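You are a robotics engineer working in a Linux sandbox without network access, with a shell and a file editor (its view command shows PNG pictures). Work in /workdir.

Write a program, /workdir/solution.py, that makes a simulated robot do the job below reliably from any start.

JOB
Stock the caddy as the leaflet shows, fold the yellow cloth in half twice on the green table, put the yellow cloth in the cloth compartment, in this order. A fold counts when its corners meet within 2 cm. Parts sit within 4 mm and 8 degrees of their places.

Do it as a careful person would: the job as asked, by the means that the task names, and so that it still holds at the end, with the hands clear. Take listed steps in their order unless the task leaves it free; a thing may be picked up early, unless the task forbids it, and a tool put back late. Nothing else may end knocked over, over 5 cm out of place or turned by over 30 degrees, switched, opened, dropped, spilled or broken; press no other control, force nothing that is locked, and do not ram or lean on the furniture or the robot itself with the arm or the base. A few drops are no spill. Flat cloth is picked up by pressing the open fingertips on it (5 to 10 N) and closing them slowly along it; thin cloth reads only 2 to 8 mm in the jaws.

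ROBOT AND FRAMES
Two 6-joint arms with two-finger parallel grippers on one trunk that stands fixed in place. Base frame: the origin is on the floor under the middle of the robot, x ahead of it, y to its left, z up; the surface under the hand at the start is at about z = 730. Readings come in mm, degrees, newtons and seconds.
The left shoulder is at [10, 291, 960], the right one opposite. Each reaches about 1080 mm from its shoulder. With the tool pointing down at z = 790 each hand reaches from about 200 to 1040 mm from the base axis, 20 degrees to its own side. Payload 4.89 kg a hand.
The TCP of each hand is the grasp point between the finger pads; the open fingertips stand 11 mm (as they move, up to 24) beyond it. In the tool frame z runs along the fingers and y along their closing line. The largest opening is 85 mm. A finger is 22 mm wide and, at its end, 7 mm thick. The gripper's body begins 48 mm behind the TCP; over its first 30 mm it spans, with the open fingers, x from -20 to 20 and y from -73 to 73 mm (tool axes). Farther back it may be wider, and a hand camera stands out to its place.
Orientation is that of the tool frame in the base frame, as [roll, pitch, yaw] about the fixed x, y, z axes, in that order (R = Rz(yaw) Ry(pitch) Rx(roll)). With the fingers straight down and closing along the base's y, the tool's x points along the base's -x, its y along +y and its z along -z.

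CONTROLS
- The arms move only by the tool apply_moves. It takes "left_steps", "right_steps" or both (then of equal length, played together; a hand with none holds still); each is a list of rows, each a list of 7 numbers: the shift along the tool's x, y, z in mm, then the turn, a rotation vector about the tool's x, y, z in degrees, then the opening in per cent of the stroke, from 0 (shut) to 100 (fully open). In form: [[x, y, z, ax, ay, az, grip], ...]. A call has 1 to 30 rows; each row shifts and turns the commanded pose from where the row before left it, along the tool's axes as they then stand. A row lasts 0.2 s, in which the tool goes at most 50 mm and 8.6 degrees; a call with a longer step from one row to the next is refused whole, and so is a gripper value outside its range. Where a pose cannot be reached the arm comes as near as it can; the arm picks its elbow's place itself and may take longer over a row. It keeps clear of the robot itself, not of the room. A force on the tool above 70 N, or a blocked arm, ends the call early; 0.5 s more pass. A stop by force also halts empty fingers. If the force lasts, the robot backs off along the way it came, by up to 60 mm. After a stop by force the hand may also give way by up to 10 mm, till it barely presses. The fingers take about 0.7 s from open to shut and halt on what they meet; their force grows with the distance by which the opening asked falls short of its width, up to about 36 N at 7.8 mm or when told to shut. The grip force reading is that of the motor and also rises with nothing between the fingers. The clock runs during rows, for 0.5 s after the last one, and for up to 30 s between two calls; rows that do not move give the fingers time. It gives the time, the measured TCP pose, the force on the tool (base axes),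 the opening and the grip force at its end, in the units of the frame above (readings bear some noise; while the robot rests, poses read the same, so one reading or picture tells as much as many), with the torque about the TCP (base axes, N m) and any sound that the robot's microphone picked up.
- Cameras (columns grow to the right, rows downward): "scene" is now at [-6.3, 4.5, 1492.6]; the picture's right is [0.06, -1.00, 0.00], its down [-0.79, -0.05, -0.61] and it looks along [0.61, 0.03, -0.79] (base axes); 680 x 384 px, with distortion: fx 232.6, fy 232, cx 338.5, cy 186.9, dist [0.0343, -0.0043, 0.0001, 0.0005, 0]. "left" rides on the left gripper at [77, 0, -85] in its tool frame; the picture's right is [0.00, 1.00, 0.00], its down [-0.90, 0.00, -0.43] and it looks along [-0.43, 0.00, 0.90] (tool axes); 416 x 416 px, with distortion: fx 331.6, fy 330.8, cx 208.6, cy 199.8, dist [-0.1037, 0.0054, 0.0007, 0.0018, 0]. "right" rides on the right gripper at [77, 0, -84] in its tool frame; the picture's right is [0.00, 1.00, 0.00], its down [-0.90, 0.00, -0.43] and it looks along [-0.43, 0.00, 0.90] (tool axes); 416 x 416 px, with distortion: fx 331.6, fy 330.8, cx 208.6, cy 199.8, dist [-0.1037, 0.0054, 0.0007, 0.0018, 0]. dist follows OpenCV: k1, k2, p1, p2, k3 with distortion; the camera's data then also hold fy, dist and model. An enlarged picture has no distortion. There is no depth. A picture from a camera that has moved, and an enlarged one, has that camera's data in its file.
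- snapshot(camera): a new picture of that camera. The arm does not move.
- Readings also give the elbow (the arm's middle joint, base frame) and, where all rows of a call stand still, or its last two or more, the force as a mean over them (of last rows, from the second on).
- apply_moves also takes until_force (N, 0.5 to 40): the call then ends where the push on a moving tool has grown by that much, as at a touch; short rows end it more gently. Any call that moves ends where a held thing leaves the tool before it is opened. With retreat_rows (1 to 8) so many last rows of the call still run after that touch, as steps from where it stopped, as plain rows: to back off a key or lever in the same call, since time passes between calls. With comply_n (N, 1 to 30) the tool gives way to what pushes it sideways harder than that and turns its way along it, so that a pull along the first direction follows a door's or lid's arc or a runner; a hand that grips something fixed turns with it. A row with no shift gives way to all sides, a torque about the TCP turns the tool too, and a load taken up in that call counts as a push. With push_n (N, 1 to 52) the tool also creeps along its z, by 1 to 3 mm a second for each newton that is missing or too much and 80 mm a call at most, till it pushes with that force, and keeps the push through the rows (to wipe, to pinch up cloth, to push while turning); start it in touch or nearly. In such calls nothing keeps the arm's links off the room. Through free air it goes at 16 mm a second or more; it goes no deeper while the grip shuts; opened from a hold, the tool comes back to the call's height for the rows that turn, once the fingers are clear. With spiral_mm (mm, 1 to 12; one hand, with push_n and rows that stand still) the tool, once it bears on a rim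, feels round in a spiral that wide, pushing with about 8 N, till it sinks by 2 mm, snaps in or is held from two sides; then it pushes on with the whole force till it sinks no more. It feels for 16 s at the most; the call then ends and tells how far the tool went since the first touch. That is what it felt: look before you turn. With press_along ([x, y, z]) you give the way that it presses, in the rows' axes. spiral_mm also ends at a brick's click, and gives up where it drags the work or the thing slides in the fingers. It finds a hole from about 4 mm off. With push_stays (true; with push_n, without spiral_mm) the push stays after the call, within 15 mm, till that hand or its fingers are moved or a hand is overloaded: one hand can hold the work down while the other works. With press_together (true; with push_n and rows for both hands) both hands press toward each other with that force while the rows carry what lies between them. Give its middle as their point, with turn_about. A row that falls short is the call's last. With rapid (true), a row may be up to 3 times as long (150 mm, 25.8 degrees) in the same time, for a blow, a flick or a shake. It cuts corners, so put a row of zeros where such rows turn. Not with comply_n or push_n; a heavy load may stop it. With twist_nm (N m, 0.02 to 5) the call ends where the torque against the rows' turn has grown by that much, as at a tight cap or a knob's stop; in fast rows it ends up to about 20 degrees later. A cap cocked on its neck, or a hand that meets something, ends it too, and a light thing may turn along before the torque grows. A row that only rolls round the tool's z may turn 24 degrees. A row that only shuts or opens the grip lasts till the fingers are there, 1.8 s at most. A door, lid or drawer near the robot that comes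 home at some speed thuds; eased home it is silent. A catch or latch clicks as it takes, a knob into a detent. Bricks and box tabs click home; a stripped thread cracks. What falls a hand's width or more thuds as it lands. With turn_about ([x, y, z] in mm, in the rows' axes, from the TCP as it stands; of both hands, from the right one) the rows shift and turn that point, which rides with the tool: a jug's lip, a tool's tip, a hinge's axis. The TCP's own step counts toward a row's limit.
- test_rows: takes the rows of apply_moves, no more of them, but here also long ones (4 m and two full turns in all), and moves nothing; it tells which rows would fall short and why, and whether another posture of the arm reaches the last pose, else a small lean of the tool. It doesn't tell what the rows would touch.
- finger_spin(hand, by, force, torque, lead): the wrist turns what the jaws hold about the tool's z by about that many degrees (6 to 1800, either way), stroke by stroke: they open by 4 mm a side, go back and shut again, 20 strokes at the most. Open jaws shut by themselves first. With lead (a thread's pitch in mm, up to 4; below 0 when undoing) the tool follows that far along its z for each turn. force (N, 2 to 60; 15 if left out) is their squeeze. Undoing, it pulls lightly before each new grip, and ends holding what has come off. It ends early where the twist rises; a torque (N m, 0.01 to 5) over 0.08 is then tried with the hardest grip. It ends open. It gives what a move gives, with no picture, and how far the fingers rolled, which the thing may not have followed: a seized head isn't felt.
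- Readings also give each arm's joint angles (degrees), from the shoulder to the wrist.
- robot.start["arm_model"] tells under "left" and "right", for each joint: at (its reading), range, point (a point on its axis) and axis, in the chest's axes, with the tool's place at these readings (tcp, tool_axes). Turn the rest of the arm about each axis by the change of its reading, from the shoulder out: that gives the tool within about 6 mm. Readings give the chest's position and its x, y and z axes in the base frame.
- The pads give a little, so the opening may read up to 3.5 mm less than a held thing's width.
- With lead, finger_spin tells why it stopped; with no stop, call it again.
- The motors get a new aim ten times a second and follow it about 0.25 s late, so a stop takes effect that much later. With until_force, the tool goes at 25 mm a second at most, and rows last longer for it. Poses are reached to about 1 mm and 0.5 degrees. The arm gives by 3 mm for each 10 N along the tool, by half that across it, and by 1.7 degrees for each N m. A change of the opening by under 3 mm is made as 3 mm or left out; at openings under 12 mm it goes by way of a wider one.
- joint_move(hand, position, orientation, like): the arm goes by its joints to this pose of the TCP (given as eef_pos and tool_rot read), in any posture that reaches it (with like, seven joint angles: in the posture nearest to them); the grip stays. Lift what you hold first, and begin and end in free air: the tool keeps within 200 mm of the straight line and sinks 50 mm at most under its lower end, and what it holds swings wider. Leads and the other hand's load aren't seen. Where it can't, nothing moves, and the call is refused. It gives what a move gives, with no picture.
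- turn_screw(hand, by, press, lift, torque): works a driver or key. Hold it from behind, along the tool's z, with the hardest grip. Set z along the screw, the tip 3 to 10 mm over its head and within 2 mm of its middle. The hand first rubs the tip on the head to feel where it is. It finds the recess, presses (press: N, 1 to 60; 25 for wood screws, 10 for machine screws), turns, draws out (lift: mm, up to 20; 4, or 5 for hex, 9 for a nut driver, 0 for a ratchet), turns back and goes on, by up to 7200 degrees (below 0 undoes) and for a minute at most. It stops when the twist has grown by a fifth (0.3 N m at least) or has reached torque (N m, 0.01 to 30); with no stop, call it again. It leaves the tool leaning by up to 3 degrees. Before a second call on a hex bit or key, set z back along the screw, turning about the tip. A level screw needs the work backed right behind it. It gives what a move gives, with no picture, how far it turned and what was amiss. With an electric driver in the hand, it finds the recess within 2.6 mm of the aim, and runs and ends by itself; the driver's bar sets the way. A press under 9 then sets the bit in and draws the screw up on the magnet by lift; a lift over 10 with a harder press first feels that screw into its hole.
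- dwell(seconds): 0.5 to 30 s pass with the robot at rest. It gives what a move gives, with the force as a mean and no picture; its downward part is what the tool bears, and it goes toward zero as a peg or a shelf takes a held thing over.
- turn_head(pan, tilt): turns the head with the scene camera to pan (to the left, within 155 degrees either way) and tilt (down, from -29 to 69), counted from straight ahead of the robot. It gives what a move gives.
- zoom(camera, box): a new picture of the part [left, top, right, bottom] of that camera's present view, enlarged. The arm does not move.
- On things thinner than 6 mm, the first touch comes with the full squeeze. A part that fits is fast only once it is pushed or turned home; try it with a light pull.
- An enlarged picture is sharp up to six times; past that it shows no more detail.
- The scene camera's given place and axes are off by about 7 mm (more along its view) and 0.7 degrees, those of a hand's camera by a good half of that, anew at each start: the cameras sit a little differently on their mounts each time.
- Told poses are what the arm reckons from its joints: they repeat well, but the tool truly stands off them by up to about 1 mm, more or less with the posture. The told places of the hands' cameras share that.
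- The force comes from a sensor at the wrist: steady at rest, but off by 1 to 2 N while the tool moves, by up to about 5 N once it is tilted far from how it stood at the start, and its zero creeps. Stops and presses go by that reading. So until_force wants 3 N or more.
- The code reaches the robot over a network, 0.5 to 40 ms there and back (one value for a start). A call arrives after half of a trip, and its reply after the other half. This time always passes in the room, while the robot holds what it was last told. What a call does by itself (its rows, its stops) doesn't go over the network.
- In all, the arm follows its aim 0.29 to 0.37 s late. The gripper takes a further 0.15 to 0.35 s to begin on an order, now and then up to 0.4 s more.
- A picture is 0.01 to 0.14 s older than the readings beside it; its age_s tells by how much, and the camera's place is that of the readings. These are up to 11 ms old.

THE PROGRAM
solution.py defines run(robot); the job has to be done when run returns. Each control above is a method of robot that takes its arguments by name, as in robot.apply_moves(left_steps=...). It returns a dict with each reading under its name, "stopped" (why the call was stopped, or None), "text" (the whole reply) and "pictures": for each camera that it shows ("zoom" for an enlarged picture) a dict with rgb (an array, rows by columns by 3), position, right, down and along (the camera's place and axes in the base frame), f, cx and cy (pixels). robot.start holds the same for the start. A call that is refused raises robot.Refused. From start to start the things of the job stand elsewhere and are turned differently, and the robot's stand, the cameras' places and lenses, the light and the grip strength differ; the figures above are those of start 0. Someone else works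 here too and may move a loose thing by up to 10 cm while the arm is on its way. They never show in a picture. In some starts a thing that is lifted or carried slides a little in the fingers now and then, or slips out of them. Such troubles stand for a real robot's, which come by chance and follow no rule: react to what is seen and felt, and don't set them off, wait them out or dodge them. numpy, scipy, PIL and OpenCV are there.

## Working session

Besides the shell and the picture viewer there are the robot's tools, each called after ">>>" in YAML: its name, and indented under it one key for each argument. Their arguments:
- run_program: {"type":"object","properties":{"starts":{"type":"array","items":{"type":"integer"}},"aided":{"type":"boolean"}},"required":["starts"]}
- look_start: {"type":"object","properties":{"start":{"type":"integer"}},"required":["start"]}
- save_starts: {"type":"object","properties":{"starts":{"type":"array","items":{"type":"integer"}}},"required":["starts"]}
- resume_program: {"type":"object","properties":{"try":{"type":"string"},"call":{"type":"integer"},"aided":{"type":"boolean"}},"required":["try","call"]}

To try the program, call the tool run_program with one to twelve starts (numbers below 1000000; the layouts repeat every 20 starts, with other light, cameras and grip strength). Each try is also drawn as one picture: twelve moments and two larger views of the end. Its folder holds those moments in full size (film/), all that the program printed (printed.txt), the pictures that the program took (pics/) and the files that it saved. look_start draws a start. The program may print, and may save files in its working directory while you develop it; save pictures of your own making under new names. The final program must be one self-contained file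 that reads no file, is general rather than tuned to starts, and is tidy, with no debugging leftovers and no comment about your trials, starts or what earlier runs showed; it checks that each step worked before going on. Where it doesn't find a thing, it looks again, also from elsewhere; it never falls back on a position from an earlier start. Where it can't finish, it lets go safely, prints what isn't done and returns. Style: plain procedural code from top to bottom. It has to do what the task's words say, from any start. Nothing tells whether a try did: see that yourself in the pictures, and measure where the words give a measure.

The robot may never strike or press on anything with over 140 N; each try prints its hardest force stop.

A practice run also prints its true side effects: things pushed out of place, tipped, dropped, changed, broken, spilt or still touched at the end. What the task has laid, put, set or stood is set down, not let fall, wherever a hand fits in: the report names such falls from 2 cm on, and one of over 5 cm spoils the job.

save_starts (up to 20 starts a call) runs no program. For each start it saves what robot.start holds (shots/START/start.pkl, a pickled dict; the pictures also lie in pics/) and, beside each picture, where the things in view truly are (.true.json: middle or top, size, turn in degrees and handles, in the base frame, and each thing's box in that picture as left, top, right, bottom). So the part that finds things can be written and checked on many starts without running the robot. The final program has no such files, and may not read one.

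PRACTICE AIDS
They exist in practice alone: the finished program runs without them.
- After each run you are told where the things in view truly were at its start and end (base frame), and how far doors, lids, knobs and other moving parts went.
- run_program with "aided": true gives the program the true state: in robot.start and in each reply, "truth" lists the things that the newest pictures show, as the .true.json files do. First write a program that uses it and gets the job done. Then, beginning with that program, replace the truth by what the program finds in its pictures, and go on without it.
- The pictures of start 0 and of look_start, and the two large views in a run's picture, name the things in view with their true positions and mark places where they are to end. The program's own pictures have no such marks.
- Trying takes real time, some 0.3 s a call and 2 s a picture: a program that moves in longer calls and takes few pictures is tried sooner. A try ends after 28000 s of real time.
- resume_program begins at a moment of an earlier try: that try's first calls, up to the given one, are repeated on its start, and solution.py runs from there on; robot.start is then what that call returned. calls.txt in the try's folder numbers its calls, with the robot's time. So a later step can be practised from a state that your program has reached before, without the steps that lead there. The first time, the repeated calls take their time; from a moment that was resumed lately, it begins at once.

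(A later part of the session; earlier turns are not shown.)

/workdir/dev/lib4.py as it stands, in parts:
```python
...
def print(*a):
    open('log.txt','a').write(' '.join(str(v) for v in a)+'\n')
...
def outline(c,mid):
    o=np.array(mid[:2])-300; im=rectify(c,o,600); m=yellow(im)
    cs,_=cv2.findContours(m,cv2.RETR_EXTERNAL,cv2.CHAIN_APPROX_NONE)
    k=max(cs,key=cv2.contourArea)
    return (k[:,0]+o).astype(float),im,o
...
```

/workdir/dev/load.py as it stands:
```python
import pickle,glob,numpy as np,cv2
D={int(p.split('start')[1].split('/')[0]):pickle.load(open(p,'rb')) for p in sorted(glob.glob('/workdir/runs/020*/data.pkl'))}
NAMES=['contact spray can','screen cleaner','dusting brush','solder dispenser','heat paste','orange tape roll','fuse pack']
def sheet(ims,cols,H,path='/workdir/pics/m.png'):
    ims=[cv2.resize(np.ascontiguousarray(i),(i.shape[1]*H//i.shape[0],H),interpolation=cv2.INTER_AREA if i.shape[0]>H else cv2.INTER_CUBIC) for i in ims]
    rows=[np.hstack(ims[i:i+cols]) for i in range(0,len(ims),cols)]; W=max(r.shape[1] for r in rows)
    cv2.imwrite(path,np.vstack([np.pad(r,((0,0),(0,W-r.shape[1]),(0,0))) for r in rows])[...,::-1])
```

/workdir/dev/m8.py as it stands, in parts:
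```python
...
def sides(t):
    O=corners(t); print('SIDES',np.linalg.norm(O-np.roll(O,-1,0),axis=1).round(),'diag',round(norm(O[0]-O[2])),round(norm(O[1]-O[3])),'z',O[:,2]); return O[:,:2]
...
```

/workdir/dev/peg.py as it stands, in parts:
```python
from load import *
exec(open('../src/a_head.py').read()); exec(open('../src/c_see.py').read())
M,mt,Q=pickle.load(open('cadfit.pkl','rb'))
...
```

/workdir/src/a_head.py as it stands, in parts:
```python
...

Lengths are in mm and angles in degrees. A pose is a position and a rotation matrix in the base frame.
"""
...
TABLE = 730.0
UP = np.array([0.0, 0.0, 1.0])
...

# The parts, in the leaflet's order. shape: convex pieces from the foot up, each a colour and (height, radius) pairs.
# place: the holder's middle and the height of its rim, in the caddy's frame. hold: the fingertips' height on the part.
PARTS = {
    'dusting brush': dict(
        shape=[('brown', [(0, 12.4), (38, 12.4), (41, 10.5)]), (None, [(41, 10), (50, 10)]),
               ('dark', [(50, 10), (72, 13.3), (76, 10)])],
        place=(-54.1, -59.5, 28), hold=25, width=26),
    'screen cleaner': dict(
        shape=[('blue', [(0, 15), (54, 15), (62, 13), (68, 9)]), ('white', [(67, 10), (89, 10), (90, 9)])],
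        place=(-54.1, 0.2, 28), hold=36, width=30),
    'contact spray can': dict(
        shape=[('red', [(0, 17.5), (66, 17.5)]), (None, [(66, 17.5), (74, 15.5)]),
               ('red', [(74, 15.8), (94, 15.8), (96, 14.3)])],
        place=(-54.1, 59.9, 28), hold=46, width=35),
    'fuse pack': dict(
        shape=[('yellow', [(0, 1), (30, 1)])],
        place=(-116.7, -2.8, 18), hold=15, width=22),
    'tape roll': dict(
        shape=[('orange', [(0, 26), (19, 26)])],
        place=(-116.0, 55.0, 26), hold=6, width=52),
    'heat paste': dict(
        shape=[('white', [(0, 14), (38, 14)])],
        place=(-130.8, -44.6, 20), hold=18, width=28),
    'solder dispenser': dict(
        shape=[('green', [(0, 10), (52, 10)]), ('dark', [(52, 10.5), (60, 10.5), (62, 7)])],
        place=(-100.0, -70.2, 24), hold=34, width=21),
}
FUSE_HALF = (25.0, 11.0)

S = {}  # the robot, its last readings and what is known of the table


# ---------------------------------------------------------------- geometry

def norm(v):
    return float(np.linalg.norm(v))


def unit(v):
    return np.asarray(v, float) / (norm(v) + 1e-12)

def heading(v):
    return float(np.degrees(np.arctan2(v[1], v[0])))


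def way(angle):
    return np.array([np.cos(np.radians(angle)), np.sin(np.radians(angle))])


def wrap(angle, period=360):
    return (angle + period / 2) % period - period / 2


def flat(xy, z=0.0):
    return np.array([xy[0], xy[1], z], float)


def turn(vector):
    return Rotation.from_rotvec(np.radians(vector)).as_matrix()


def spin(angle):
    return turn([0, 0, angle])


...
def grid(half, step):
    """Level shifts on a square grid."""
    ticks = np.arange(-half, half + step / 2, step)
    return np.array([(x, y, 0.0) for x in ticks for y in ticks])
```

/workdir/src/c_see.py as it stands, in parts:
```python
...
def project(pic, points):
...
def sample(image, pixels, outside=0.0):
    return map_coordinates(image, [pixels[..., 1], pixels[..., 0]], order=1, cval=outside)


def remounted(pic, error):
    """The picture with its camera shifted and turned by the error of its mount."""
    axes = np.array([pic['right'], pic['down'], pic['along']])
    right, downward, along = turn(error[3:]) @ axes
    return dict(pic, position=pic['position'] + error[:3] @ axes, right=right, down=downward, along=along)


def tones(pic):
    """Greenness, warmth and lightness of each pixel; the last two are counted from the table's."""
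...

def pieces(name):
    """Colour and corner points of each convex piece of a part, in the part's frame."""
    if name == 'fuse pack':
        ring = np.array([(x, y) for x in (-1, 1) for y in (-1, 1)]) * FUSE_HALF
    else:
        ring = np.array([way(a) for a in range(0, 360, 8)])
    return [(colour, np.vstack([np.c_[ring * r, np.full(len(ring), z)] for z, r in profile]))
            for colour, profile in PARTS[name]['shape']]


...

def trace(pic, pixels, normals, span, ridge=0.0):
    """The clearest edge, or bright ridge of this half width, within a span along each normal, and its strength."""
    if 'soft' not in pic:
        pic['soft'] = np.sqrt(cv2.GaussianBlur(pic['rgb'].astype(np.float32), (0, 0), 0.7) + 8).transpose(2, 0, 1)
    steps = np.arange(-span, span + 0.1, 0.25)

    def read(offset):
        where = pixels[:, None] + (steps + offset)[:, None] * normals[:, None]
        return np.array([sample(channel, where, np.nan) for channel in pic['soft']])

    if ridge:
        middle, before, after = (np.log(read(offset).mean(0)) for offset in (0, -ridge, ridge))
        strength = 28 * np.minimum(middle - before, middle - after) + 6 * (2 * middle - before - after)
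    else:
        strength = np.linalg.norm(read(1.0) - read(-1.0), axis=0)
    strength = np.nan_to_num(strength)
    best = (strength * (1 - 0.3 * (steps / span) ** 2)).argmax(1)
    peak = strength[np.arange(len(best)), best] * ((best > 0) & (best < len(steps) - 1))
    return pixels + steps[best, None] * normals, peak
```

```bash
cd /workdir/src; python3 - <<'E'
s=open('a_head.py').read()
i=s.index("# The parts, in"); j=s.index("S = {}")
s=s[:i]+'''# The parts, in the leaflet's order. shape: convex pieces from the foot up, each a colour and (height, radius) pairs.
# place: the holder's middle and the height of its rim, in the caddy's frame. rim: the rim's radius.
# hold: the fingertips' height on the part. width: what the jaws close on.
PARTS = {
    'dusting brush': dict(
        shape=[('brown', [(0, 12.4), (35, 12.4), (39, 10.5)]), (None, [(39, 9.8), (49, 9.8)]),
               ('dark', [(49, 9.8), (70.5, 13), (74.5, 9.7)])],
        place=(-54.1, -59.6, 27.8), rim=15.2, hold=26, width=26),
    'screen cleaner': dict(
        shape=[('blue', [(0, 15), (54, 15), (62, 13), (68, 9)]), ('white', [(65, 10), (87.5, 10), (88.5, 9)])],
        place=(-54.1, 0.2, 27.8), rim=17.7, hold=36, width=30),
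    'contact spray can': dict(
        shape=[('red', [(0, 17.5), (63, 17.5)]), (None, [(63, 17.5), (74, 15.8)]),
               ('red', [(73, 15.8), (93, 15.8), (95, 14.3)])],
        place=(-54.1, 60.0, 27.8), rim=20.1, hold=46, width=35),
    'fuse pack': dict(
        shape=[('yellow', [(0, 1), (29, 1)])],
        place=(-116.7, -2.8, 17.6), rim=0, hold=15, width=22),
    'tape roll': dict(
        shape=[('orange', [(0, 26), (18.4, 26)])],
        place=(-117.0, 55.1, 23.0), rim=0, hold=6, width=52),
    'heat paste': dict(
        shape=[('white', [(0, 14), (37, 14)])],
        place=(-130.8, -44.6, 19.7), rim=16.5, hold=18, width=28),
    'solder dispenser': dict(
        shape=[('green', [(0, 9.7), (51, 9.7)]), ('dark', [(51, 10.3), (59, 10.3), (61, 7)])],
        place=(-100.0, -70.2, 23.8), rim=12.5, hold=32, width=21),
}
FUSE_HALF = (24.7, 10.7)
CADDY_HALF = (155.0, 93.0)
CADDY_FLOOR = 6.0
COMPARTMENT = np.array([66.0, 0.0, CADDY_FLOOR])

# Ranges of greenness, warmth and lightness (see tones).
COLOURS = {
    'table': ((0.11, 0.30), (-0.12, 0.12), (-1.5, 0.9)),
    'grey': ((-0.08, 0.06), (0.0, 0.35), (-1.5, 0.9)),
    'red': ((-1.0, -0.11), (0.25, 2.5), (-2.0, 1.5)),
    'orange': ((-0.14, 0.16), (0.55, 2.5), (-0.45, 1.5)),
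    'yellow': ((0.15, 1.0), (0.45, 2.5), (-1.3, 1.5)),
    'brown': ((-0.03, 0.18), (0.42, 1.05), (-1.3, 0.15)),
    'blue': ((-0.1, 0.25), (-2.0, -0.25), (-2.0, 1.0)),
    'green': ((0.27, 1.0), (-0.3, 0.25), (-1.8, -0.1)),
    'white': ((-0.07, 0.10), (0.08, 0.38), (-0.2, 1.5)),
    'dark': ((-0.08, 0.11), (0.0, 0.40), (-2.2, -0.2)),
}

'''+s[j:]
open('a_head.py','w').write(s)
s=open('c_see.py').read()
i=s.index("def pieces(name)")
j=s.index("def trace(")
s=s[:i]+'''def coloured(pic, colour):
    """How well each pixel shows a colour, from 0 to 1."""
    if colour not in pic:
        fits = [np.clip(0.5 + np.minimum(tone - low, high - tone) / blur, 0, 1)
                for tone, (low, high), blur in zip(tones(pic), COLOURS[colour], (0.05, 0.1, 0.25))]
        pic[colour] = fits[0] * fits[1] * fits[2]
    return pic[colour]


def sweep(pic, image, points, shifts, outside=0.0):
    """The image's mean over the points, for each shift of them."""
    return sample(image, project(pic, shifts[:, None] + points), outside).mean(1)


'''+s[j:]
open('c_see.py','w').write(s)
E
cat > d_find.py <<'E'

# ---------------------------------------------------------------- finding the caddy, the table and the leaflet

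def caddy_rims():
    """Points along the caddy's rims and the directions across them, in the caddy's frame."""
    points, across = [], []
    for part in PARTS.values():
        for angle in range(0, 360 if part['rim'] else 0, 15):
            points.append(part['place'] + part['rim'] * flat(way(angle)))
            across.append(flat(way(angle)))
    x, y, z = PARTS['fuse pack']['place']
    walls = [((-21.5, 0, 22.2), 0, 80, 20)]
    for s in (1, -1):
        walls += [((x, y + s * 13.8, z), 90, 22, 10), ((x + s * 27.5, y, z), 0, 8, 6),
                  ((0, s * 91.2, 21.1), 90, 140, 28), ((s * 153.1, 0, 21.1), 0, 80, 16)]
    for middle, facing, half, count in walls:
        for s in np.linspace(-half, half, count):
            points.append(middle + s * flat(way(facing + 90)))
            across.append(flat(way(facing)))
    return np.array(points), np.array(across)


def in_caddy(points, caddy=None):
    """Points of the caddy's frame in the base frame. The caddy's pose is its x, y and turn."""
    caddy = S['caddy'] if caddy is None else caddy
    return flat(caddy, TABLE) + np.asarray(points, float) @ spin(caddy[2]).T


def spot_caddy(pic, around, half):
    """The caddy's rough pose and its score: a grey rectangle with green around it."""
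    inside = grid(1, 0.25) * [*np.subtract(CADDY_HALF, 8), 0] + [0, 0, 14]
    border = np.array([p for p in grid(1, 0.25) if abs(p).max() == 1]) * [*np.add(CADDY_HALF, 22), 0] + [0, 0, 10]
    best = (-1, None)
    for step, angles in ((half / 24, (0,)), (4, range(-30, 31, 3))):
        shifts = grid(half, step)
        for angle in angles:
            pose = (*around[:2], angle)
            score = (sweep(pic, coloured(pic, 'grey'), in_caddy(inside, pose), shifts) *
                     sweep(pic, coloured(pic, 'table'), in_caddy(border, pose), shifts, 0.5))
            if score.max() > best[0]:
                best = (score.max(), pose + shifts[score.argmax()])
        around, half = best[1], 24
    return best


def match_rims(pic, caddy, half, angles=(0,)):
    """The pose near the given one that lays the caddy's rims on the picture's thin bright lines."""
    light = tones(pic)[2]
    size = 2 * int(3 * pic['f'] / norm(in_caddy([0, 0, 0], caddy) - pic['position'])) + 3
    lines = np.minimum(cv2.morphologyEx(light, cv2.MORPH_TOPHAT, np.ones((size, size))), 0.25)
    lines = cv2.GaussianBlur(lines, (0, 0), 1)
    shifts, points = grid(half, 1.5), caddy_rims()[0]
    scores = np.array([sweep(pic, lines, in_caddy(points, caddy + [0, 0, a]), shifts) for a in angles])
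    a, i = np.unravel_index(scores.argmax(), scores.shape)
    return caddy + shifts[i] + [0, 0, angles[a]]


def trace_rims(pic, caddy, span):
    """The rim points that the picture shows, their normals in it, and the pixels where they lie."""
    points, across = caddy_rims()
    pixels = project(pic, in_caddy(points, caddy))
    along = project(pic, in_caddy(points + np.cross(UP, across), caddy)) - pixels
    normals = along[:, ::-1] * [1, -1] / np.hypot(*along.T)[:, None]
    scale = pic['f'] / norm(in_caddy([-80, 0, 25], caddy) - pic['position'])
    found, strength = trace(pic, pixels, normals, span * scale, 2.4 * scale)
    seen = strength > 1
    return points[seen], normals[seen] / scale, found[seen]


def rim_errors(pic, caddy, traced):
    points, normals, pixels = traced
    return ((project(pic, in_caddy(points, caddy)) - pixels) * normals).sum(1)


def fit_caddy(pic, caddy):
    """The caddy's exact pose, and how many rim points bear it out."""
    for span in (2.5, 1.5):
        traced = trace_rims(pic, caddy, span)
        if len(traced[0]) < 20:
            return caddy, 0
        caddy = least_squares(lambda pose: rim_errors(pic, pose, traced), caddy, loss='cauchy', f_scale=0.3).x
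    return caddy, int((abs(rim_errors(pic, caddy, traced)) < 0.5).sum())


def fit_mount(pics, caddy):
    """The error of a hand camera's mount and the caddy's pose, from views of the caddy from several sides."""
    state = np.r_[np.zeros(6), caddy]
    for first in (True, False, False):
        views = [remounted(pic, state[:6]) for pic in pics]
        traced = [trace_rims(view, match_rims(view, state[6:], 15, (-3, -1.5, 0, 1.5, 3)), 3.5) if first
                  else trace_rims(view, state[6:], 2) for view in views]

        def errors(x):
            parts = [rim_errors(remounted(pic, x[:6]), x[6:], t) for pic, t in zip(pics, traced)]
            return np.concatenate(parts + [x[:3] / 6, x[3:6]])

        state = least_squares(errors, state, loss='soft_l1', f_scale=0.3, max_nfev=20).x
    return state[:6], state[6:], int((abs(errors(state)) < 0.5).sum())


def table_bounds(pic, caddy):
    """The green top's near edge, and its right and left edges."""
    xs, ys = np.arange(-350, 600, 4.0) + caddy[0], np.arange(-600, 950, 4.0) + caddy[1]
    points = np.stack([*np.meshgrid(xs, ys, indexing='ij'), np.full((len(xs), len(ys)), TABLE)], -1)
    green = sample(coloured(pic, 'table'), project(pic, points)) > 0.5
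    rows, columns = (np.flatnonzero(green.sum(axis) > 0.4 * green.sum(axis).max()) for axis in (1, 0))
    return xs[rows[0]], ys[columns[0]], ys[columns[-1]]


def find_leaflet(pic, caddy):
    """The middle of the leaflet's front foot and its turn: pale paper above a line, green before and beside it."""
    paper = np.array([(0.36 * z, y, z) for y in np.linspace(-203, 203, 15) for z in (7, 20)])
    green = np.array([(-7, y, 0) for y in np.linspace(-203, 203, 15)] +
                     [(0.36 * z, y, z) for y in (-219, 219) for z in (5, 15, 25, 35)])
    shifts = np.array([(x, y, 0) for x in range(60, 420, 4) for y in range(-260, 261, 6)]) + flat(caddy, TABLE)
    angles = np.arange(-15, 16, 1.5)
    scores = np.array([sweep(pic, coloured(pic, 'white'), paper @ spin(a).T, shifts) *
                       sweep(pic, coloured(pic, 'table'), green @ spin(a).T, shifts) for a in angles])
    a, i = np.unravel_index(scores.argmax(), scores.shape)
    return scores.max(), (shifts[i], angles[a])


# ---------------------------------------------------------------- finding the parts

def height(name):
    return PARTS[name]['shape'][-1][1][-1][0]


def radius(name):
    return norm(FUSE_HALF) if name == 'fuse pack' else PARTS[name]['width'] / 2


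def middle(name, pose):
    return pose[0] + pose[1][:, 2] * height(name) / 2


def pieces(name):
    """Colour and corner points of each convex piece of a part, in the part's frame."""
    if name == 'fuse pack':
        ring = np.array([(x, y) for x in (-1, 1) for y in (-1, 1)]) * FUSE_HALF
    else:
        angles = np.radians(np.arange(0, 360, 8))
        ring = np.c_[np.cos(angles), np.sin(angles)]
    return [(colour, np.vstack([np.c_[ring * r, np.full(len(ring), z)] for z, r in profile]))
            for colour, profile in PARTS[name]['shape']]


def silhouette(pic, name, pose, count):
    """For each piece: its colour, its middle, points on its visible outline (part's frame), and their normals."""
    foot, axes = pose
    solids = pieces(name)
    if axes[:, 2] @ (pic['position'] - middle(name, pose)) > 0:
        solids.reverse()
    outlines, nearer = [], []
    for colour, corners in solids:
        pixels = project(pic, foot + corners @ axes.T).astype(np.float32)
        hull = cv2.convexHull(pixels, returnPoints=False)[:, 0]
        edges = np.roll(pixels[hull], -1, 0) - pixels[hull]
        lengths = np.hypot(*edges.T) + 1e-6
        spots = np.interp((np.arange(count) + 0.5) / count * lengths.sum(), np.r_[0, lengths.cumsum()],
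                          np.arange(len(hull) + 1))
        i, share = spots.astype(int), (spots % 1)[:, None]
        points = corners[hull[i]] * (1 - share) + corners[np.roll(hull, -1)[i]] * share
        normals = edges[i, ::-1] * [1, -1] / lengths[i, None]
        seen = np.array([all(cv2.pointPolygonTest(other, tuple(pixel), False) < 0 for other in nearer)
                         for pixel in (pixels[hull[i]] + share * edges[i]).tolist()])
        outlines.append((colour, corners.mean(0), points[seen], normals[seen]))
        nearer.append(pixels[hull])
    return outlines


def likeness(pic, name, pose, shifts):
    """For each shift of a part: how well its pieces show their colours within their outlines and not beyond."""
    foot, axes = pose
    score, shown = 1.0, 0
    for colour, centre, points, normals in silhouette(pic, name, pose, 14):
        if colour and len(points):
            across = normals @ [pic['right'], pic['down']]
            points = foot + points @ axes.T
            inside = sweep(pic, coloured(pic, colour), np.vstack([points - 2 * across, points - 5 * across]), shifts)
            beyond = sweep(pic, coloured(pic, colour), points + 3.5 * across, shifts)
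            score, shown = score * (np.maximum(inside - 0.8 * beyond, 0) + 0.03), shown + 1
    return score ** (1 / shown)


def rests(name, fallen):
    """The ways in which a part can rest with its middle over the origin."""
    if name == 'fuse pack':
        tilts = [([90, 0, 0], FUSE_HALF[1]), ([0, 90, 0], FUSE_HALF[0])] if fallen else [([0, 0, 0], height(name) / 2)]
        ways = [(spin(a) @ turn(tilt), z) for tilt, z in tilts for a in range(0, 180, 20)]
    elif fallen:
        ways = [(spin(a) @ turn([0, 90, 0]), radius(name)) for a in range(0, 360, 20)]
    else:
        ways = [(np.eye(3), height(name) / 2)]
    return [(UP * z - axes[:, 2] * height(name) / 2, axes) for axes, z in ways]


def spot_part(pic, name, around, half, fallen=False):
    """The best score and rough pose of a part within a square on the table."""
    cell = min(half, norm(around - pic['position']) / 12)
    cells = around + grid(cell * np.ceil(half / cell - 1), 2 * cell)
    shifts = grid(cell, 3)
    colour = PARTS[name]['shape'][0][0]
    best = (0.0, None)
    for centre in cells:
        if sweep(pic, coloured(pic, colour), np.array([centre + UP * 15]), shifts).max() < 0.4 and len(cells) > 1:
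            continue
        for foot, axes in rests(name, fallen):
            scores = likeness(pic, name, (centre + foot, axes), shifts) * S['free'](centre + shifts)
            if scores.max() > best[0]:
                best = (scores.max(), (centre + foot + shifts[scores.argmax()], axes))
    return best


def fit_part(pic, name, posed, state, spread):
    """Fit the numbers from which posed() makes a part's pose to the picture's edges. Gives the pose and the share
    of the outline that agrees with it."""
    state, first = np.array(state, float), np.array(state, float)
    scale = pic['f'] / norm(middle(name, posed(state)) - pic['position'])
    for span in (3.0, 2.0, 1.2):
        outlines = silhouette(pic, name, posed(state), 50)
        points, normals = (np.vstack([outline[k] for outline in outlines]) for k in (2, 3))

        def pixels(x):
            foot, axes = posed(x)
            return project(pic, foot + points @ axes.T)

        found, strength = trace(pic, pixels(state), normals, max(span * scale, 1.5))
        weights = np.minimum(strength / 1.5, 1) / scale

        def errors(x):
            return np.r_[((pixels(x) - found) * normals).sum(1) * weights, 0.3 * (x - first) / spread]

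        state = least_squares(errors, state, loss='cauchy', f_scale=0.4, max_nfev=15).x
    agree = (abs(((pixels(state) - found) * normals).sum(1)) < 0.8 * scale) & (strength > 0.5)
    return posed(state), agree.mean()


def fit_resting(pic, name, pose):
    """Fit a part that rests on a level top."""
    centre = middle(name, pose)

    def posed(x):
        return centre + flat(x) + spin(x[2]) @ (pose[0] - centre), spin(x[2]) @ pose[1]

    return fit_part(pic, name, posed, (0, 0, 0), (3, 3, 10))

E
cat > ../dev/tfind.py <<'E'
from load import *
import time
for f in('a_head','c_see','d_find'): exec(open(f'../src/{f}.py').read())
M,mt,Q=pickle.load(open('cadfit.pkl','rb')); LAY=pickle.load(open('layouts.pkl','rb'))
np.set_printoptions(suppress=True,precision=1,linewidth=200)
S['free']=lambda P:1
for s in D:
    T,P=D[s]; t0=time.time(); tc=np.array([*T['grey caddy']['centre'][:2],0])
    sc,c=spot_caddy(P['scene'],(650,-50),360); t1=time.time()
    c2=match_rims(P['zparts'],c,21,np.arange(-6,7,1.5)); c3,n=fit_caddy(P['zparts'],c2); t2=time.time()
    m,c4,n4=fit_mount([P[k] for k in('cad0','cad1','cad2')],c3); t3=time.time()
    print(s,'spot',round(sc,2),c-tc,'rims',c2-tc,'fit',c3-tc,n,'mount',c4-tc,n4,m-mt[s],np.diff([t0,t1,t2,t3]))
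    for k in('scene','zparts'): P[k]['position']=P[k]['position']+flat(c4-c3)
    t0=time.time(); sc,(p,a)=find_leaflet(P['scene'],c4); L=T['leaflet']; tp=flat(L['centre'],730)-spin(L['yaw']+90)@[96.5,0,0]
    print('   table',np.array(table_bounds(P['scene'],c4))-[tc[0]-195,tc[1]-394,tc[1]+730],'leaflet',round(sc,2),p-tp,a-L['yaw']-90,round(time.time()-t0,1))
    for n in NAMES:
        if n not in T: continue
        nm='tape roll' if 'tape' in n else n; tp=flat(T[n]['centre'],730); t0=time.time()
        sc,pose=spot_part(P['zparts'],nm,in_caddy([60,-160,0],c4),270); t1=time.time()
        pic=remounted(P[n],m); sc2,p2=spot_part(pic,nm,pose[0],60); t2=time.time(); p3,ag=fit_resting(pic,nm,p2)
        print('   ',nm[:8],round(sc,2),(pose[0]-tp)[:2],'close',round(sc2,2),(p2[0]-tp)[:2],'fit',(p3[0]-tp)[:2],round(ag,2),np.diff([t0,t1,t2,time.time()]),round(wrap(heading(p3[1][:,0])-T[n]['yaw']-90,180),1) if 'fuse' in n else '')
E
cd ../dev; python3 tfind.py
```

```text
20 spot 0.96 [10. 15.  0.] rims [7.  7.5 0. ] fit [ 6.7  6.8 -0.4] 202 mount [ 0.4 -2.4 -1.8] 677 [ 1.1  0.1 -0.   0.   0.5 -1.4] [0.1 0.3 0.5]
   table [-14.6  -4.4   3.6] leaflet 0.97 [-0.1 -2.4  0. ] 0.0 1.5
    contact  0.77 [-1.6 -1.8] close 0.92 [1.  0.8] fit [ 0.7 -0.2] 0.96 [0.2 0.  0. ] 
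    screen c 0.9 [ 1.3 -0.2] close 0.95 [ 0.8 -0.7] fit [0.5 0.2] 0.96 [0.3 0.  0. ] 
    dusting  0.84 [-0.1 -1.8] close 0.88 [-0.6  0.8] fit [ 0.6 -0.1] 0.93 [0.2 0.  0. ] 
    solder d 0.76 [-2.6 -2.2] close 0.86 [3.  0.4] fit [0.9 0.4] 0.87 [0.1 0.  0. ] 
    heat pas 0.86 [-2.1 -0.3] close 1.02 [ 0.4 -0.7] fit [0.6 0.2] 0.96 [0.3 0.  0. ] 
    tape rol 0.64 [ 1.9 -2.2] close 1.02 [1.4 0.3] fit [ 0.9 -0. ] 1.0 [0.2 0.  0. ] 
    fuse pac 1.0 [-0.1 -0.8] close 1.03 [2.4 1.8] fit [0.8 0.7] 1.0 [1.  0.1 0. ] -2.1
21 spot 0.95 [-22.  -1.   0.] rims [-16.  -4.   0.] fit [-15.4  -3.3   0. ] 150 mount [0.1 0.2 0.4] 674 [ 0.  -0.1 -0.1  0.  -0.1  0.3] [0.1 0.3 0.5]
   table [-18.9  -5.8  -9.8] leaflet 0.96 [-5.9  1.3  0. ] 0.0 1.5
    contact  0.92 [ 4.9 -0.7] close 0.92 [ 1.4 -1.2] fit [0.3 0.1] 0.96 [0.2 0.  0. ] 
    screen c 0.92 [0.9 1.3] close 0.91 [0.5 0.9] fit [-0.4 -0.1] 0.9 [0.2 0.  0. ] 
    dusting  0.81 [0.9 1.6] close 0.82 [0.5 1.2] fit [0.4 0.4] 0.89 [0.3 0.  0. ] 
    solder d 0.79 [0.1 3. ] close 0.87 [-0.3 -0.4] fit [0.3 0.9] 0.88 [0.1 0.  0. ] 
    heat pas 0.76 [0.9 1.6] close 1.03 [0.5 1.2] fit [ 0.2 -0.2] 0.9 [0.3 0.  0. ] 
    tape rol 0.63 [2.9 1.3] close 0.98 [2.4 0.8] fit [-0.2  0.1] 0.94 [0.2 0.  0. ] 
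    fuse pac 0.93 [-2.9 -0.4] close 0.9 [-0.1 -0.7] fit [-0.4  0.1] 1.0 [1.5 0.1 0. ] 0.5
22 spot 0.97 [-10.  10.   0.] rims [-4.   5.5  0. ] fit [-3.6  6.  -0.1] 200 mount [0.5 1.8 0.9] 667 [-0.4 -0.3 -0.1  0.1 -0.2  0.6] [0.1 0.3 0.5]
   table [-14.5  -0.2   3.8] leaflet 0.95 [-4.7  3.6  0. ] -1.0 1.2
    contact  0.8 [0.8 5.5] close 0.94 [3.6 2.4] fit [1.8 1.4] 0.96 [0.1 0.  0. ] 
    screen c 0.93 [0.  2.5] close 0.92 [2.8 2.4] fit [0.7 1. ] 0.94 [0.1 0.  0. ] 
    dusting  0.84 [2.5 2.8] close 0.83 [ 2.3 -0.4] fit [0.9 0.9] 0.94 [0.2 0.  0. ] 
    solder d 0.77 [0.8 4.5] close 0.96 [0.7 1.4] fit [0.2 1. ] 0.88 [0.1 0.  0. ] 
    heat pas 0.93 [-0.2  3.5] close 1.03 [2.7 0.4] fit [1.  0.8] 0.96 [0.2 0.  0. ] 
    tape rol 0.67 [0.8 4.5] close 0.94 [0.6 1.4] fit [0.3 1.4] 0.96 [0.1 0.  0. ] 
    fuse pac 0.88 [0.8 5.5] close 0.54 [0.6 2.4] fit [0.3 0.9] 1.0 [0.8 0.1 0. ] 1.0
23 spot 0.98 [-14.   6.   0.] rims [-14.   3.   0.] fit [-13.4   3.4   0.3] 137 mount [ 0.9 -0.3  0.5] 679 [-0.2 -0.1 -0.1  0.  -0.1  0.4] [0.1 0.2 0.3]
   table [-18.1  -2.3 -10.3] leaflet 0.9 [-7.6  5.7  0. ] 0.0 1.1
    contact  0.75 [-5.1  3.5] close 0.91 [0.5 0. ] fit [ 0.7 -0.2] 0.87 [0.1 0.  0. ] 
    screen c 0.8 [ 4.5 -0.5] close 0.95 [ 0.8 -1.2] fit [ 0.4 -0.6] 0.97 [0.2 0.  0. ] 
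    dusting  0.83 [2.5 1.5] close 0.84 [-1.1  0.9] fit [ 0.4 -0.4] 0.91 [0.2 0.  0. ] 
    solder d 0.79 [3.5 2.5] close 0.87 [ 2.9 -1.2] fit [ 0.9 -0.5] 0.95 [0.1 0.  0. ] Traceback (most recent call last):
  File "/workdir/dev/tfind.py", line 20, in <module>
    pic=remounted(P[n],m); sc2,p2=spot_part(pic,nm,pose[0],60); t2=time.time(); p3,ag=fit_resting(pic,nm,p2)
                                                                                      ~~~~~~~~~~~^^^^^^^^^^^
  File "<string>", line 241, in fit_resting
  File "<string>", line 134, in middle
TypeError: 'NoneType' object is not subscriptable
```

```bash
cd /workdir/src; python3 - <<'E'
s=open('c_see.py').read()
i=s.index("def coloured"); j=s.index("def sweep")
s=s[:i]+'''def coloured(pic, colour):
    """How well each pixel shows a colour, from 0 to 1."""
    if colour not in pic:
        fits = [np.clip(0.5 + np.minimum(tone - low, high - tone) / blur, 0, 1)
                for tone, (low, high), blur in zip(tones(pic), COLOURS[colour], (0.05, 0.1, 0.25))]
        pic[colour] = fits[0] * fits[1] * fits[2]
    return pic[colour]


'''+s[j:]
open('c_see.py','w').write(s)
s=open('d_find.py').read()
s=s.replace("return xs[rows[0]], ys[columns[0]], ys[columns[-1]]","return xs[rows[0]] + 17, ys[columns[0]], ys[columns[-1]]")
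s=s.replace('''    """The green top's near edge, and its right and left edges."""''','''    """The green top's near edge (its green front shows before it), and its right and left edges."""''')
s=s.replace("S['free'](centre + shifts)","on_free_table(centre + shifts)")
s=s.replace('''def spot_part(''','''def on_free_table(points):
    """Whether points lie on the green table, outside the caddy and the leaflet."""
    near, right, left = S['table']
    foot, angle = S['leaflet']
    caddy = abs((points - in_caddy([0, 0, 0])) @ spin(S['caddy'][2]))
    leaflet = (points - foot) @ spin(angle)
    return ((points[:, 0] > near) & (points[:, 0] < near + 680) & (points[:, 1] > right) & (points[:, 1] < left) &
            (caddy[:, :2] > CADDY_HALF).any(1) & ((leaflet[:, 0] < 0) | (abs(leaflet[:, 1]) > 210)))


def blank_out(pic, name, pose):
    """Take a part that has been found out of the picture's colours, so that it isn't taken for another."""
    for _, corners in pieces(name):
        hull = cv2.convexHull(project(pic, pose[0] + corners @ pose[1].T).astype(np.int32))
        for colour in COLOURS:
            cv2.fillConvexPoly(coloured(pic, colour), hull, 0)


def spot_part(''')
s=s.replace("    best = (0.0, None)\n    for centre in cells","    best = (0.0, (around, np.eye(3)))\n    for centre in cells")
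open('d_find.py','w').write(s)
s=open('../dev/tfind.py').read()
s=s.replace("S['free']=lambda P:1\n","")
s=s.replace("    for n in NAMES:\n","    S.update(caddy=c4,table=table_bounds(P['scene'],c4),leaflet=(p,a))\n    for nm in PARTS:\n        n='orange '+nm if 'tape' in nm else nm\n")
s=s.replace("t1=time.time()\n        pic=","t1=time.time(); blank_out(P['zparts'],nm,pose); alt=spot_part(P['zparts'],nm,in_caddy([60,-160,0],c4),270)[0]\n        pic=")
s=s.replace("round(sc,2),(pose[0]","round(sc,2),round(alt,2),(pose[0]").replace(",np.diff([t0,t1,t2,time.time()])","")
s=s.replace("for s in D:","for s in list(D)[3:]:")
open('../dev/tfind.py','w').write(s)
E
cd ../dev; python3 tfind.py
```

```text
23 spot 0.98 [-14.   6.   0.] rims [-14.   3.   0.] fit [-13.4   3.4   0.3] 137 mount [ 0.9 -0.3  0.5] 679 [-0.2 -0.1 -0.1  0.  -0.1  0.4] [0.1 0.3 0.5]
   table [ -1.1  -2.3 -10.3] leaflet 0.9 [-7.6  5.7  0. ] 0.0 1.5
    dusting  0.83 0.24 [2.5 1.5] close 0.84 [-1.1  0.9] fit [ 0.4 -0.4] 0.91 
    screen c 0.8 0.12 [ 4.5 -0.5] close 0.95 [ 0.8 -1.2] fit [ 0.4 -0.6] 0.97 
    contact  0.75 0.12 [-5.1  3.5] close 0.91 [0.5 0. ] fit [ 0.7 -0.2] 0.87 
    fuse pac 0.82 0.6 [0.2 2.5] close 0.94 [-0.4 -1.2] fit [ 0.8 -1. ] 1.0 0.1
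    tape rol 0.59 0.24 [0.2 3.5] close 0.66 [-0.3 -0.1] fit [ 1.3 -1. ] 0.96 
    heat pas 0.55 0.49 [29.2 -5.8] close 0.74 [ 6.8 -4.2] fit [10.1 -4.9] 0.38 
    solder d 0.79 0.12 [3.5 2.5] close 0.87 [ 2.9 -1.2] fit [ 0.9 -0.5] 0.95 
24 spot 0.91 [-3.  0.  0.] rims [-4.5 -7.5  0. ] fit [-4.9 -7.2  0.6] 193 mount [-0.5  0.3  0.5] 679 [-0.3  0.  -0.1 -0.  -0.1  0.3] [0.1 0.2 0.3]
   table [-6.5 -5.7 -9.7] leaflet 0.86 [-5.  4.  0.] 2.0 1.0
    dusting  0.62 0.26 [6.2 0.1] close 0.88 [0.1 0. ] fit [-0.   0.4] 0.9 
    screen c 0.89 0.15 [ 7.6 -2.4] close 0.87 [1.5 0.4] fit [-0.7  0.3] 0.91 
    contact  0.78 0.14 [ 4.2 -0.9] close 0.9 [ 1.1 -1. ] fit [-0.6  0.4] 0.84 
    fuse pac 1.0 0.17 [-1.3  2.7] close 1.03 [ 1.9 -0.2] fit [-0.1 -0. ] 1.0 -0.1
    tape rol 0.6 0.1 [ 9.2 -0.4] close 0.43 [-0.  -0.7] fit [-0.7 -0.1] 0.86 
    heat pas 0.58 0.39 [ 7.2 -0.4] close 0.86 [1.1 2.4] fit [-0.2  0.7] 0.96 
    solder d 0.76 0.14 [ 7.2 -0.4] close 0.89 [ 1.  -0.6] fit [-0.8  0.5] 0.96 
25 spot 0.95 [-12.   5.   0.] rims [-9.  5.  0.] fit [-9.7  4.9  0.1] 124 mount [1.7 0.3 0.6] 694 [-0.1 -0.1 -0.1  0.  -0.1  0.5] [0.1 0.2 0.4]
   table [-0.3 -1.7 -9.7] leaflet 0.95 [-6.7  3.7  0. ] -0.5 1.1
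    dusting  0.75 0.17 [-5.9  5. ] close 0.83 [2.5 1.4] fit [ 1.  -0.3] 0.92 
    screen c 0.94 0.14 [-1.9  2.3] close 0.9 [ 0.6 -1.2] fit [1.8 0.1] 0.93 
    contact  0.86 0.1 [5.5 1.3] close 0.91 [1.7 0.6] fit [1.7 0.5] 0.87 
    fuse pac 1.0 0.17 [1.8 1.3] close 1.03 [1.1 0.6] fit [1.5 0.5] 1.0 -0.3
    tape rol 0.77 0.14 [0.5 4. ] close 0.69 [-0.1  0.4] fit [ 1.4 -0.4] 0.94 
    heat pas 0.9 0.48 [2.8 4. ] close 1.0 [2.2 0.4] fit [1.9 0.2] 0.92 
    solder d 0.75 0.13 [-3.9  2.3] close 1.01 [ 1.5 -1.3] fit [ 1.3 -0.6] 0.94 
26 spot 0.92 [-28.  18.   0.] rims [-23.5  12.    0. ] fit [-23.2  11.7  -0.4] 71 mount [-9.1 -0.1  0.3] 208 [-0.7  0.  -0.3  0.  -0.2  0.2] [0.1 0.2 0.3]
   table [-7.1  5.9 -2.1] leaflet 0.92 [-22.5   9.3   0. ] -0.5 1.0
    dusting  0.72 0.22 [-9.1  3.2] close 0.86 [2.7 0.1] fit [1.4 0.4] 0.89 
    screen c 0.91 0.13 [-8.1  2.2] close 0.93 [ 3.8 -0.9] fit [ 1.6 -0.4] 0.99 
    contact  0.72 0.09 [-12.1   7.4] close 0.84 [ 2.9 -1.5] fit [ 0.9 -0.1] 0.94 
    fuse pac 0.69 0.17 [-9.   5.3] close 0.75 [-0.1  2.2] fit [0.7 0.2] 1.0 -0.4
    tape rol 0.56 0.09 [-20.3   8.3] close 0.74 [ 3.5 -0.5] fit [ 1.4 -0.1] 0.9 
    heat pas 0.6 0.43 [-12.1   6.3] close 0.85 [ 2.9 -2.7] fit [ 0.8 -0.7] 0.88 
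    solder d 0.79 0.13 [-10.1   5.3] close 0.94 [ 1.8 -0.8] fit [ 0.7 -0.1] 0.97 
28 spot 0.96 [ -4. -10.   0.] rims [ -4.  -14.5   0. ] fit [ -3.7 -14.9  -0. ] 199 mount [-0.1 -1.3 -0.6] 690 [ 0.4  0.2 -0.1 -0.   0.2 -0.5] [0.1 0.3 0.3]
   table [  1.9 -11.3  -3.3] leaflet 0.9 [-1.3  4.   0. ] -0.5 1.2
    dusting  0.78 0.17 [ 1.  -2.9] close 0.87 [ 0.4 -0.5] fit [-0.4  0.3] 0.93 
    screen c 0.89 0.12 [ 1.8 -4.1] close 0.89 [1.2 1.3] fit [-0.4  0.5] 0.93 
    contact  0.81 0.08 [ 5.  -7.1] close 0.93 [1.4 1.3] fit [-0.6  0.1] 0.79 
    fuse pac 0.97 0.59 [ 3.  -5.1] close 0.87 [-0.6  0.3] fit [ 0.2 -0. ] 1.0 -0.5
    tape rol 0.6 0.13 [ 2.2 -3.1] close 1.0 [ 1.5 -0.7] fit [ 0.3 -0.3] 0.92 
    heat pas 0.55 0.47 [ 2.  -3.1] close 0.81 [ 1.3 -0.7] fit [ 0.1 -0. ] 0.9 
    solder d 0.78 0.14 [ 3.8 -3.9] close 0.91 [0.2 1.5] fit [ 0.1 -0.1] 0.94 
29 spot 0.96 [-9. 15.  0.] rims [-10.5  12.    0. ] fit [-10.3  11.9   0.4] 190 mount [-0.4 -1.7 -0.2] 694 [ 0.3  0.1 -0.  -0.   0.1 -0.2] [0.1 0.2 0.4]
   table [-6.4 -3.7  4.3] leaflet 0.78 [-1.6 -1.   0. ] -1.0 1.1
    dusting  0.79 0.2 [ 0.9 -2.7] close 0.86 [-2.7 -0.3] fit [-0.2 -0.8] 0.88 
    screen c 0.94 0.12 [-1.7 -1.7] close 0.93 [ 0.8 -2.2] fit [-0.6 -1. ] 0.96 
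    contact  0.77 0.1 [ 3.3 -1.7] close 0.92 [-0.3 -2.3] fit [-0.3 -0.5] 0.96 
    fuse pac 0.99 0.17 [-2.7  1.9] close 0.88 [-0.2 -1.6] fit [ 0.  -1.1] 0.98 -1.4
    tape rol 0.65 0.11 [0.9 0.3] close 0.95 [ 0.3 -0.3] fit [ 0.2 -0.5] 0.98 
    heat pas 0.88 0.45 [ 1.9 -0.1] close 1.01 [ 1.3 -0.8] fit [ 0.1 -1.2] 0.98 
    solder d 0.83 0.14 [-5.2  2.3] close 0.91 [ 1.3 -0.2] fit [-0.2 -0.8] 0.98 
37 spot 0.97 [25. -7.  0.] rims [ 16.  -11.5   0. ] fit [ 15.8 -11.5   0.1] 108 mount [1. 0. 0.] 698 [ 0.1 -0.  -0.   0.   0.   0. ] [0.1 0.2 0.4]
   table [ -5. -18.   6.] leaflet 0.78 [11.5 -4.7  0. ] -0.5 1.3
    dusting  0.76 0.18 [ 5.5 -2.6] close 0.84 [ 1.5 -0.6] fit [0.9 0.6] 0.92 
    screen c 0.94 0.12 [ 5.5 -6.8] close 0.94 [1.5 1.2] fit [1.1 0.2] 0.92 
    contact  0.82 0.12 [ 8.5 -4.6] close 0.91 [1.4 0.4] fit [1.4 0.1] 0.87 
    fuse pac 1.03 0.19 [-0.7 -1.6] close 0.75 [ 1.5 -2.4] fit [0.7 0.7] 1.0 -0.1
    tape rol 0.63 0.08 [ 4.3 -3.6] close 0.98 [3.4 1.6] fit [1.3 0.7] 0.94 
    heat pas 0.75 0.41 [16.7 -8.6] close 0.92 [ 3.6 -0.7] fit [1.5 0.1] 0.86 
    solder d 0.84 0.14 [10.7 -3.6] close 0.8 [ 1.8 -0.5] fit [1.7 0.8] 0.92 
38 spot 0.94 [-17.   9.   0.] rims [-15.5   6.    0. ] fit [-14.5   5.5  -0.5] 132 mount [-0.3 -0.1 -0.2] 681 [ 0.2  0.2 -0.1 -0.   0.1 -0.2] [0.1 0.2 0.3]
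   table [-2.3 -2.1 -2.1] leaflet 0.94 [-9.8 -0.8  0. ] -0.5 1.2
    dusting  0.81 0.16 [-2.9  4.4] close 0.86 [-0.   1.2] fit [-0.1  0.9] 0.91 
    screen c 0.77 0.22 [-6.9  8.4] close 0.94 [-1.1  2.1] fit [-0.7  1. ] 0.96 
    contact  0.79 0.09 [-8.9  5.4] close 0.91 [ 0.1 -0.7] fit [-0.   0.6] 0.92 
    fuse pac 1.02 0.18 [-1.1  3.6] close 0.97 [1.7 0.3] fit [0.1 0.6] 1.0 -0.5
    tape rol 0.56 0.11 [12.1 -1.4] close 0.65 [2.5 1. ] fit [0.  0.4] 0.9 
    heat pas 0.57 0.4 [-3.9  2.6] close 0.77 [ 2.  -0.6] fit [-0.4  0.1] 0.88 
    solder d 0.73 0.14 [-3.1  4.6] close 0.87 [-0.4  1.3] fit [-0.3  0.8] 0.94 
```

```bash
cd /workdir/dev; cat > t6.py <<'E'
from load import *
for f in('a_head','c_see','d_find'): exec(open(f'../src/{f}.py').read())
M,mt,Q=pickle.load(open('cadfit.pkl','rb'))
T,P=D[23]; print(T['heat paste'],T['leaflet'],T['grey caddy']); out=[]
for k in('heat paste','zparts'):
    pic=remounted(P[k],mt[23]) if k!='zparts' else P[k]; im=pic['rgb'].copy(); pose=(flat(T['heat paste']['centre'],730),np.eye(3))
    for o in silhouette(pic,'heat paste',pose,30):
        for u in project(pic,pose[0]+o[2]): cv2.circle(im,tuple(map(int,u)),0,(255,0,0))
    out+=[im,np.repeat((coloured(pic,'white')*255).astype(np.uint8)[...,None],3,2)]
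sheet(out,2,500)
E
python3 t6.py
```

```text
{'name': 'heat paste', 'centre': [857.0, -160.0, 749.0], 'size': [28.0, 28.0, 38.0], 'yaw': 9.0, 'tilt': 0, 'foot_top_z': [730.0, 768.0]} {'name': 'leaflet', 'centre': [1006.0, -110.0, 863.0], 'size': [420.0, 193.0, 265.0], 'yaw': -90.0, 'tilt': 0, 'foot_top_z': [730.0, 995.0]} {'name': 'grey caddy', 'centre': [653.0, -90.0, 744.0], 'size': [186.0, 310.0, 28.0], 'yaw': -90.0, 'tilt': 0, 'foot_top_z': [730.0, 758.0]}
```

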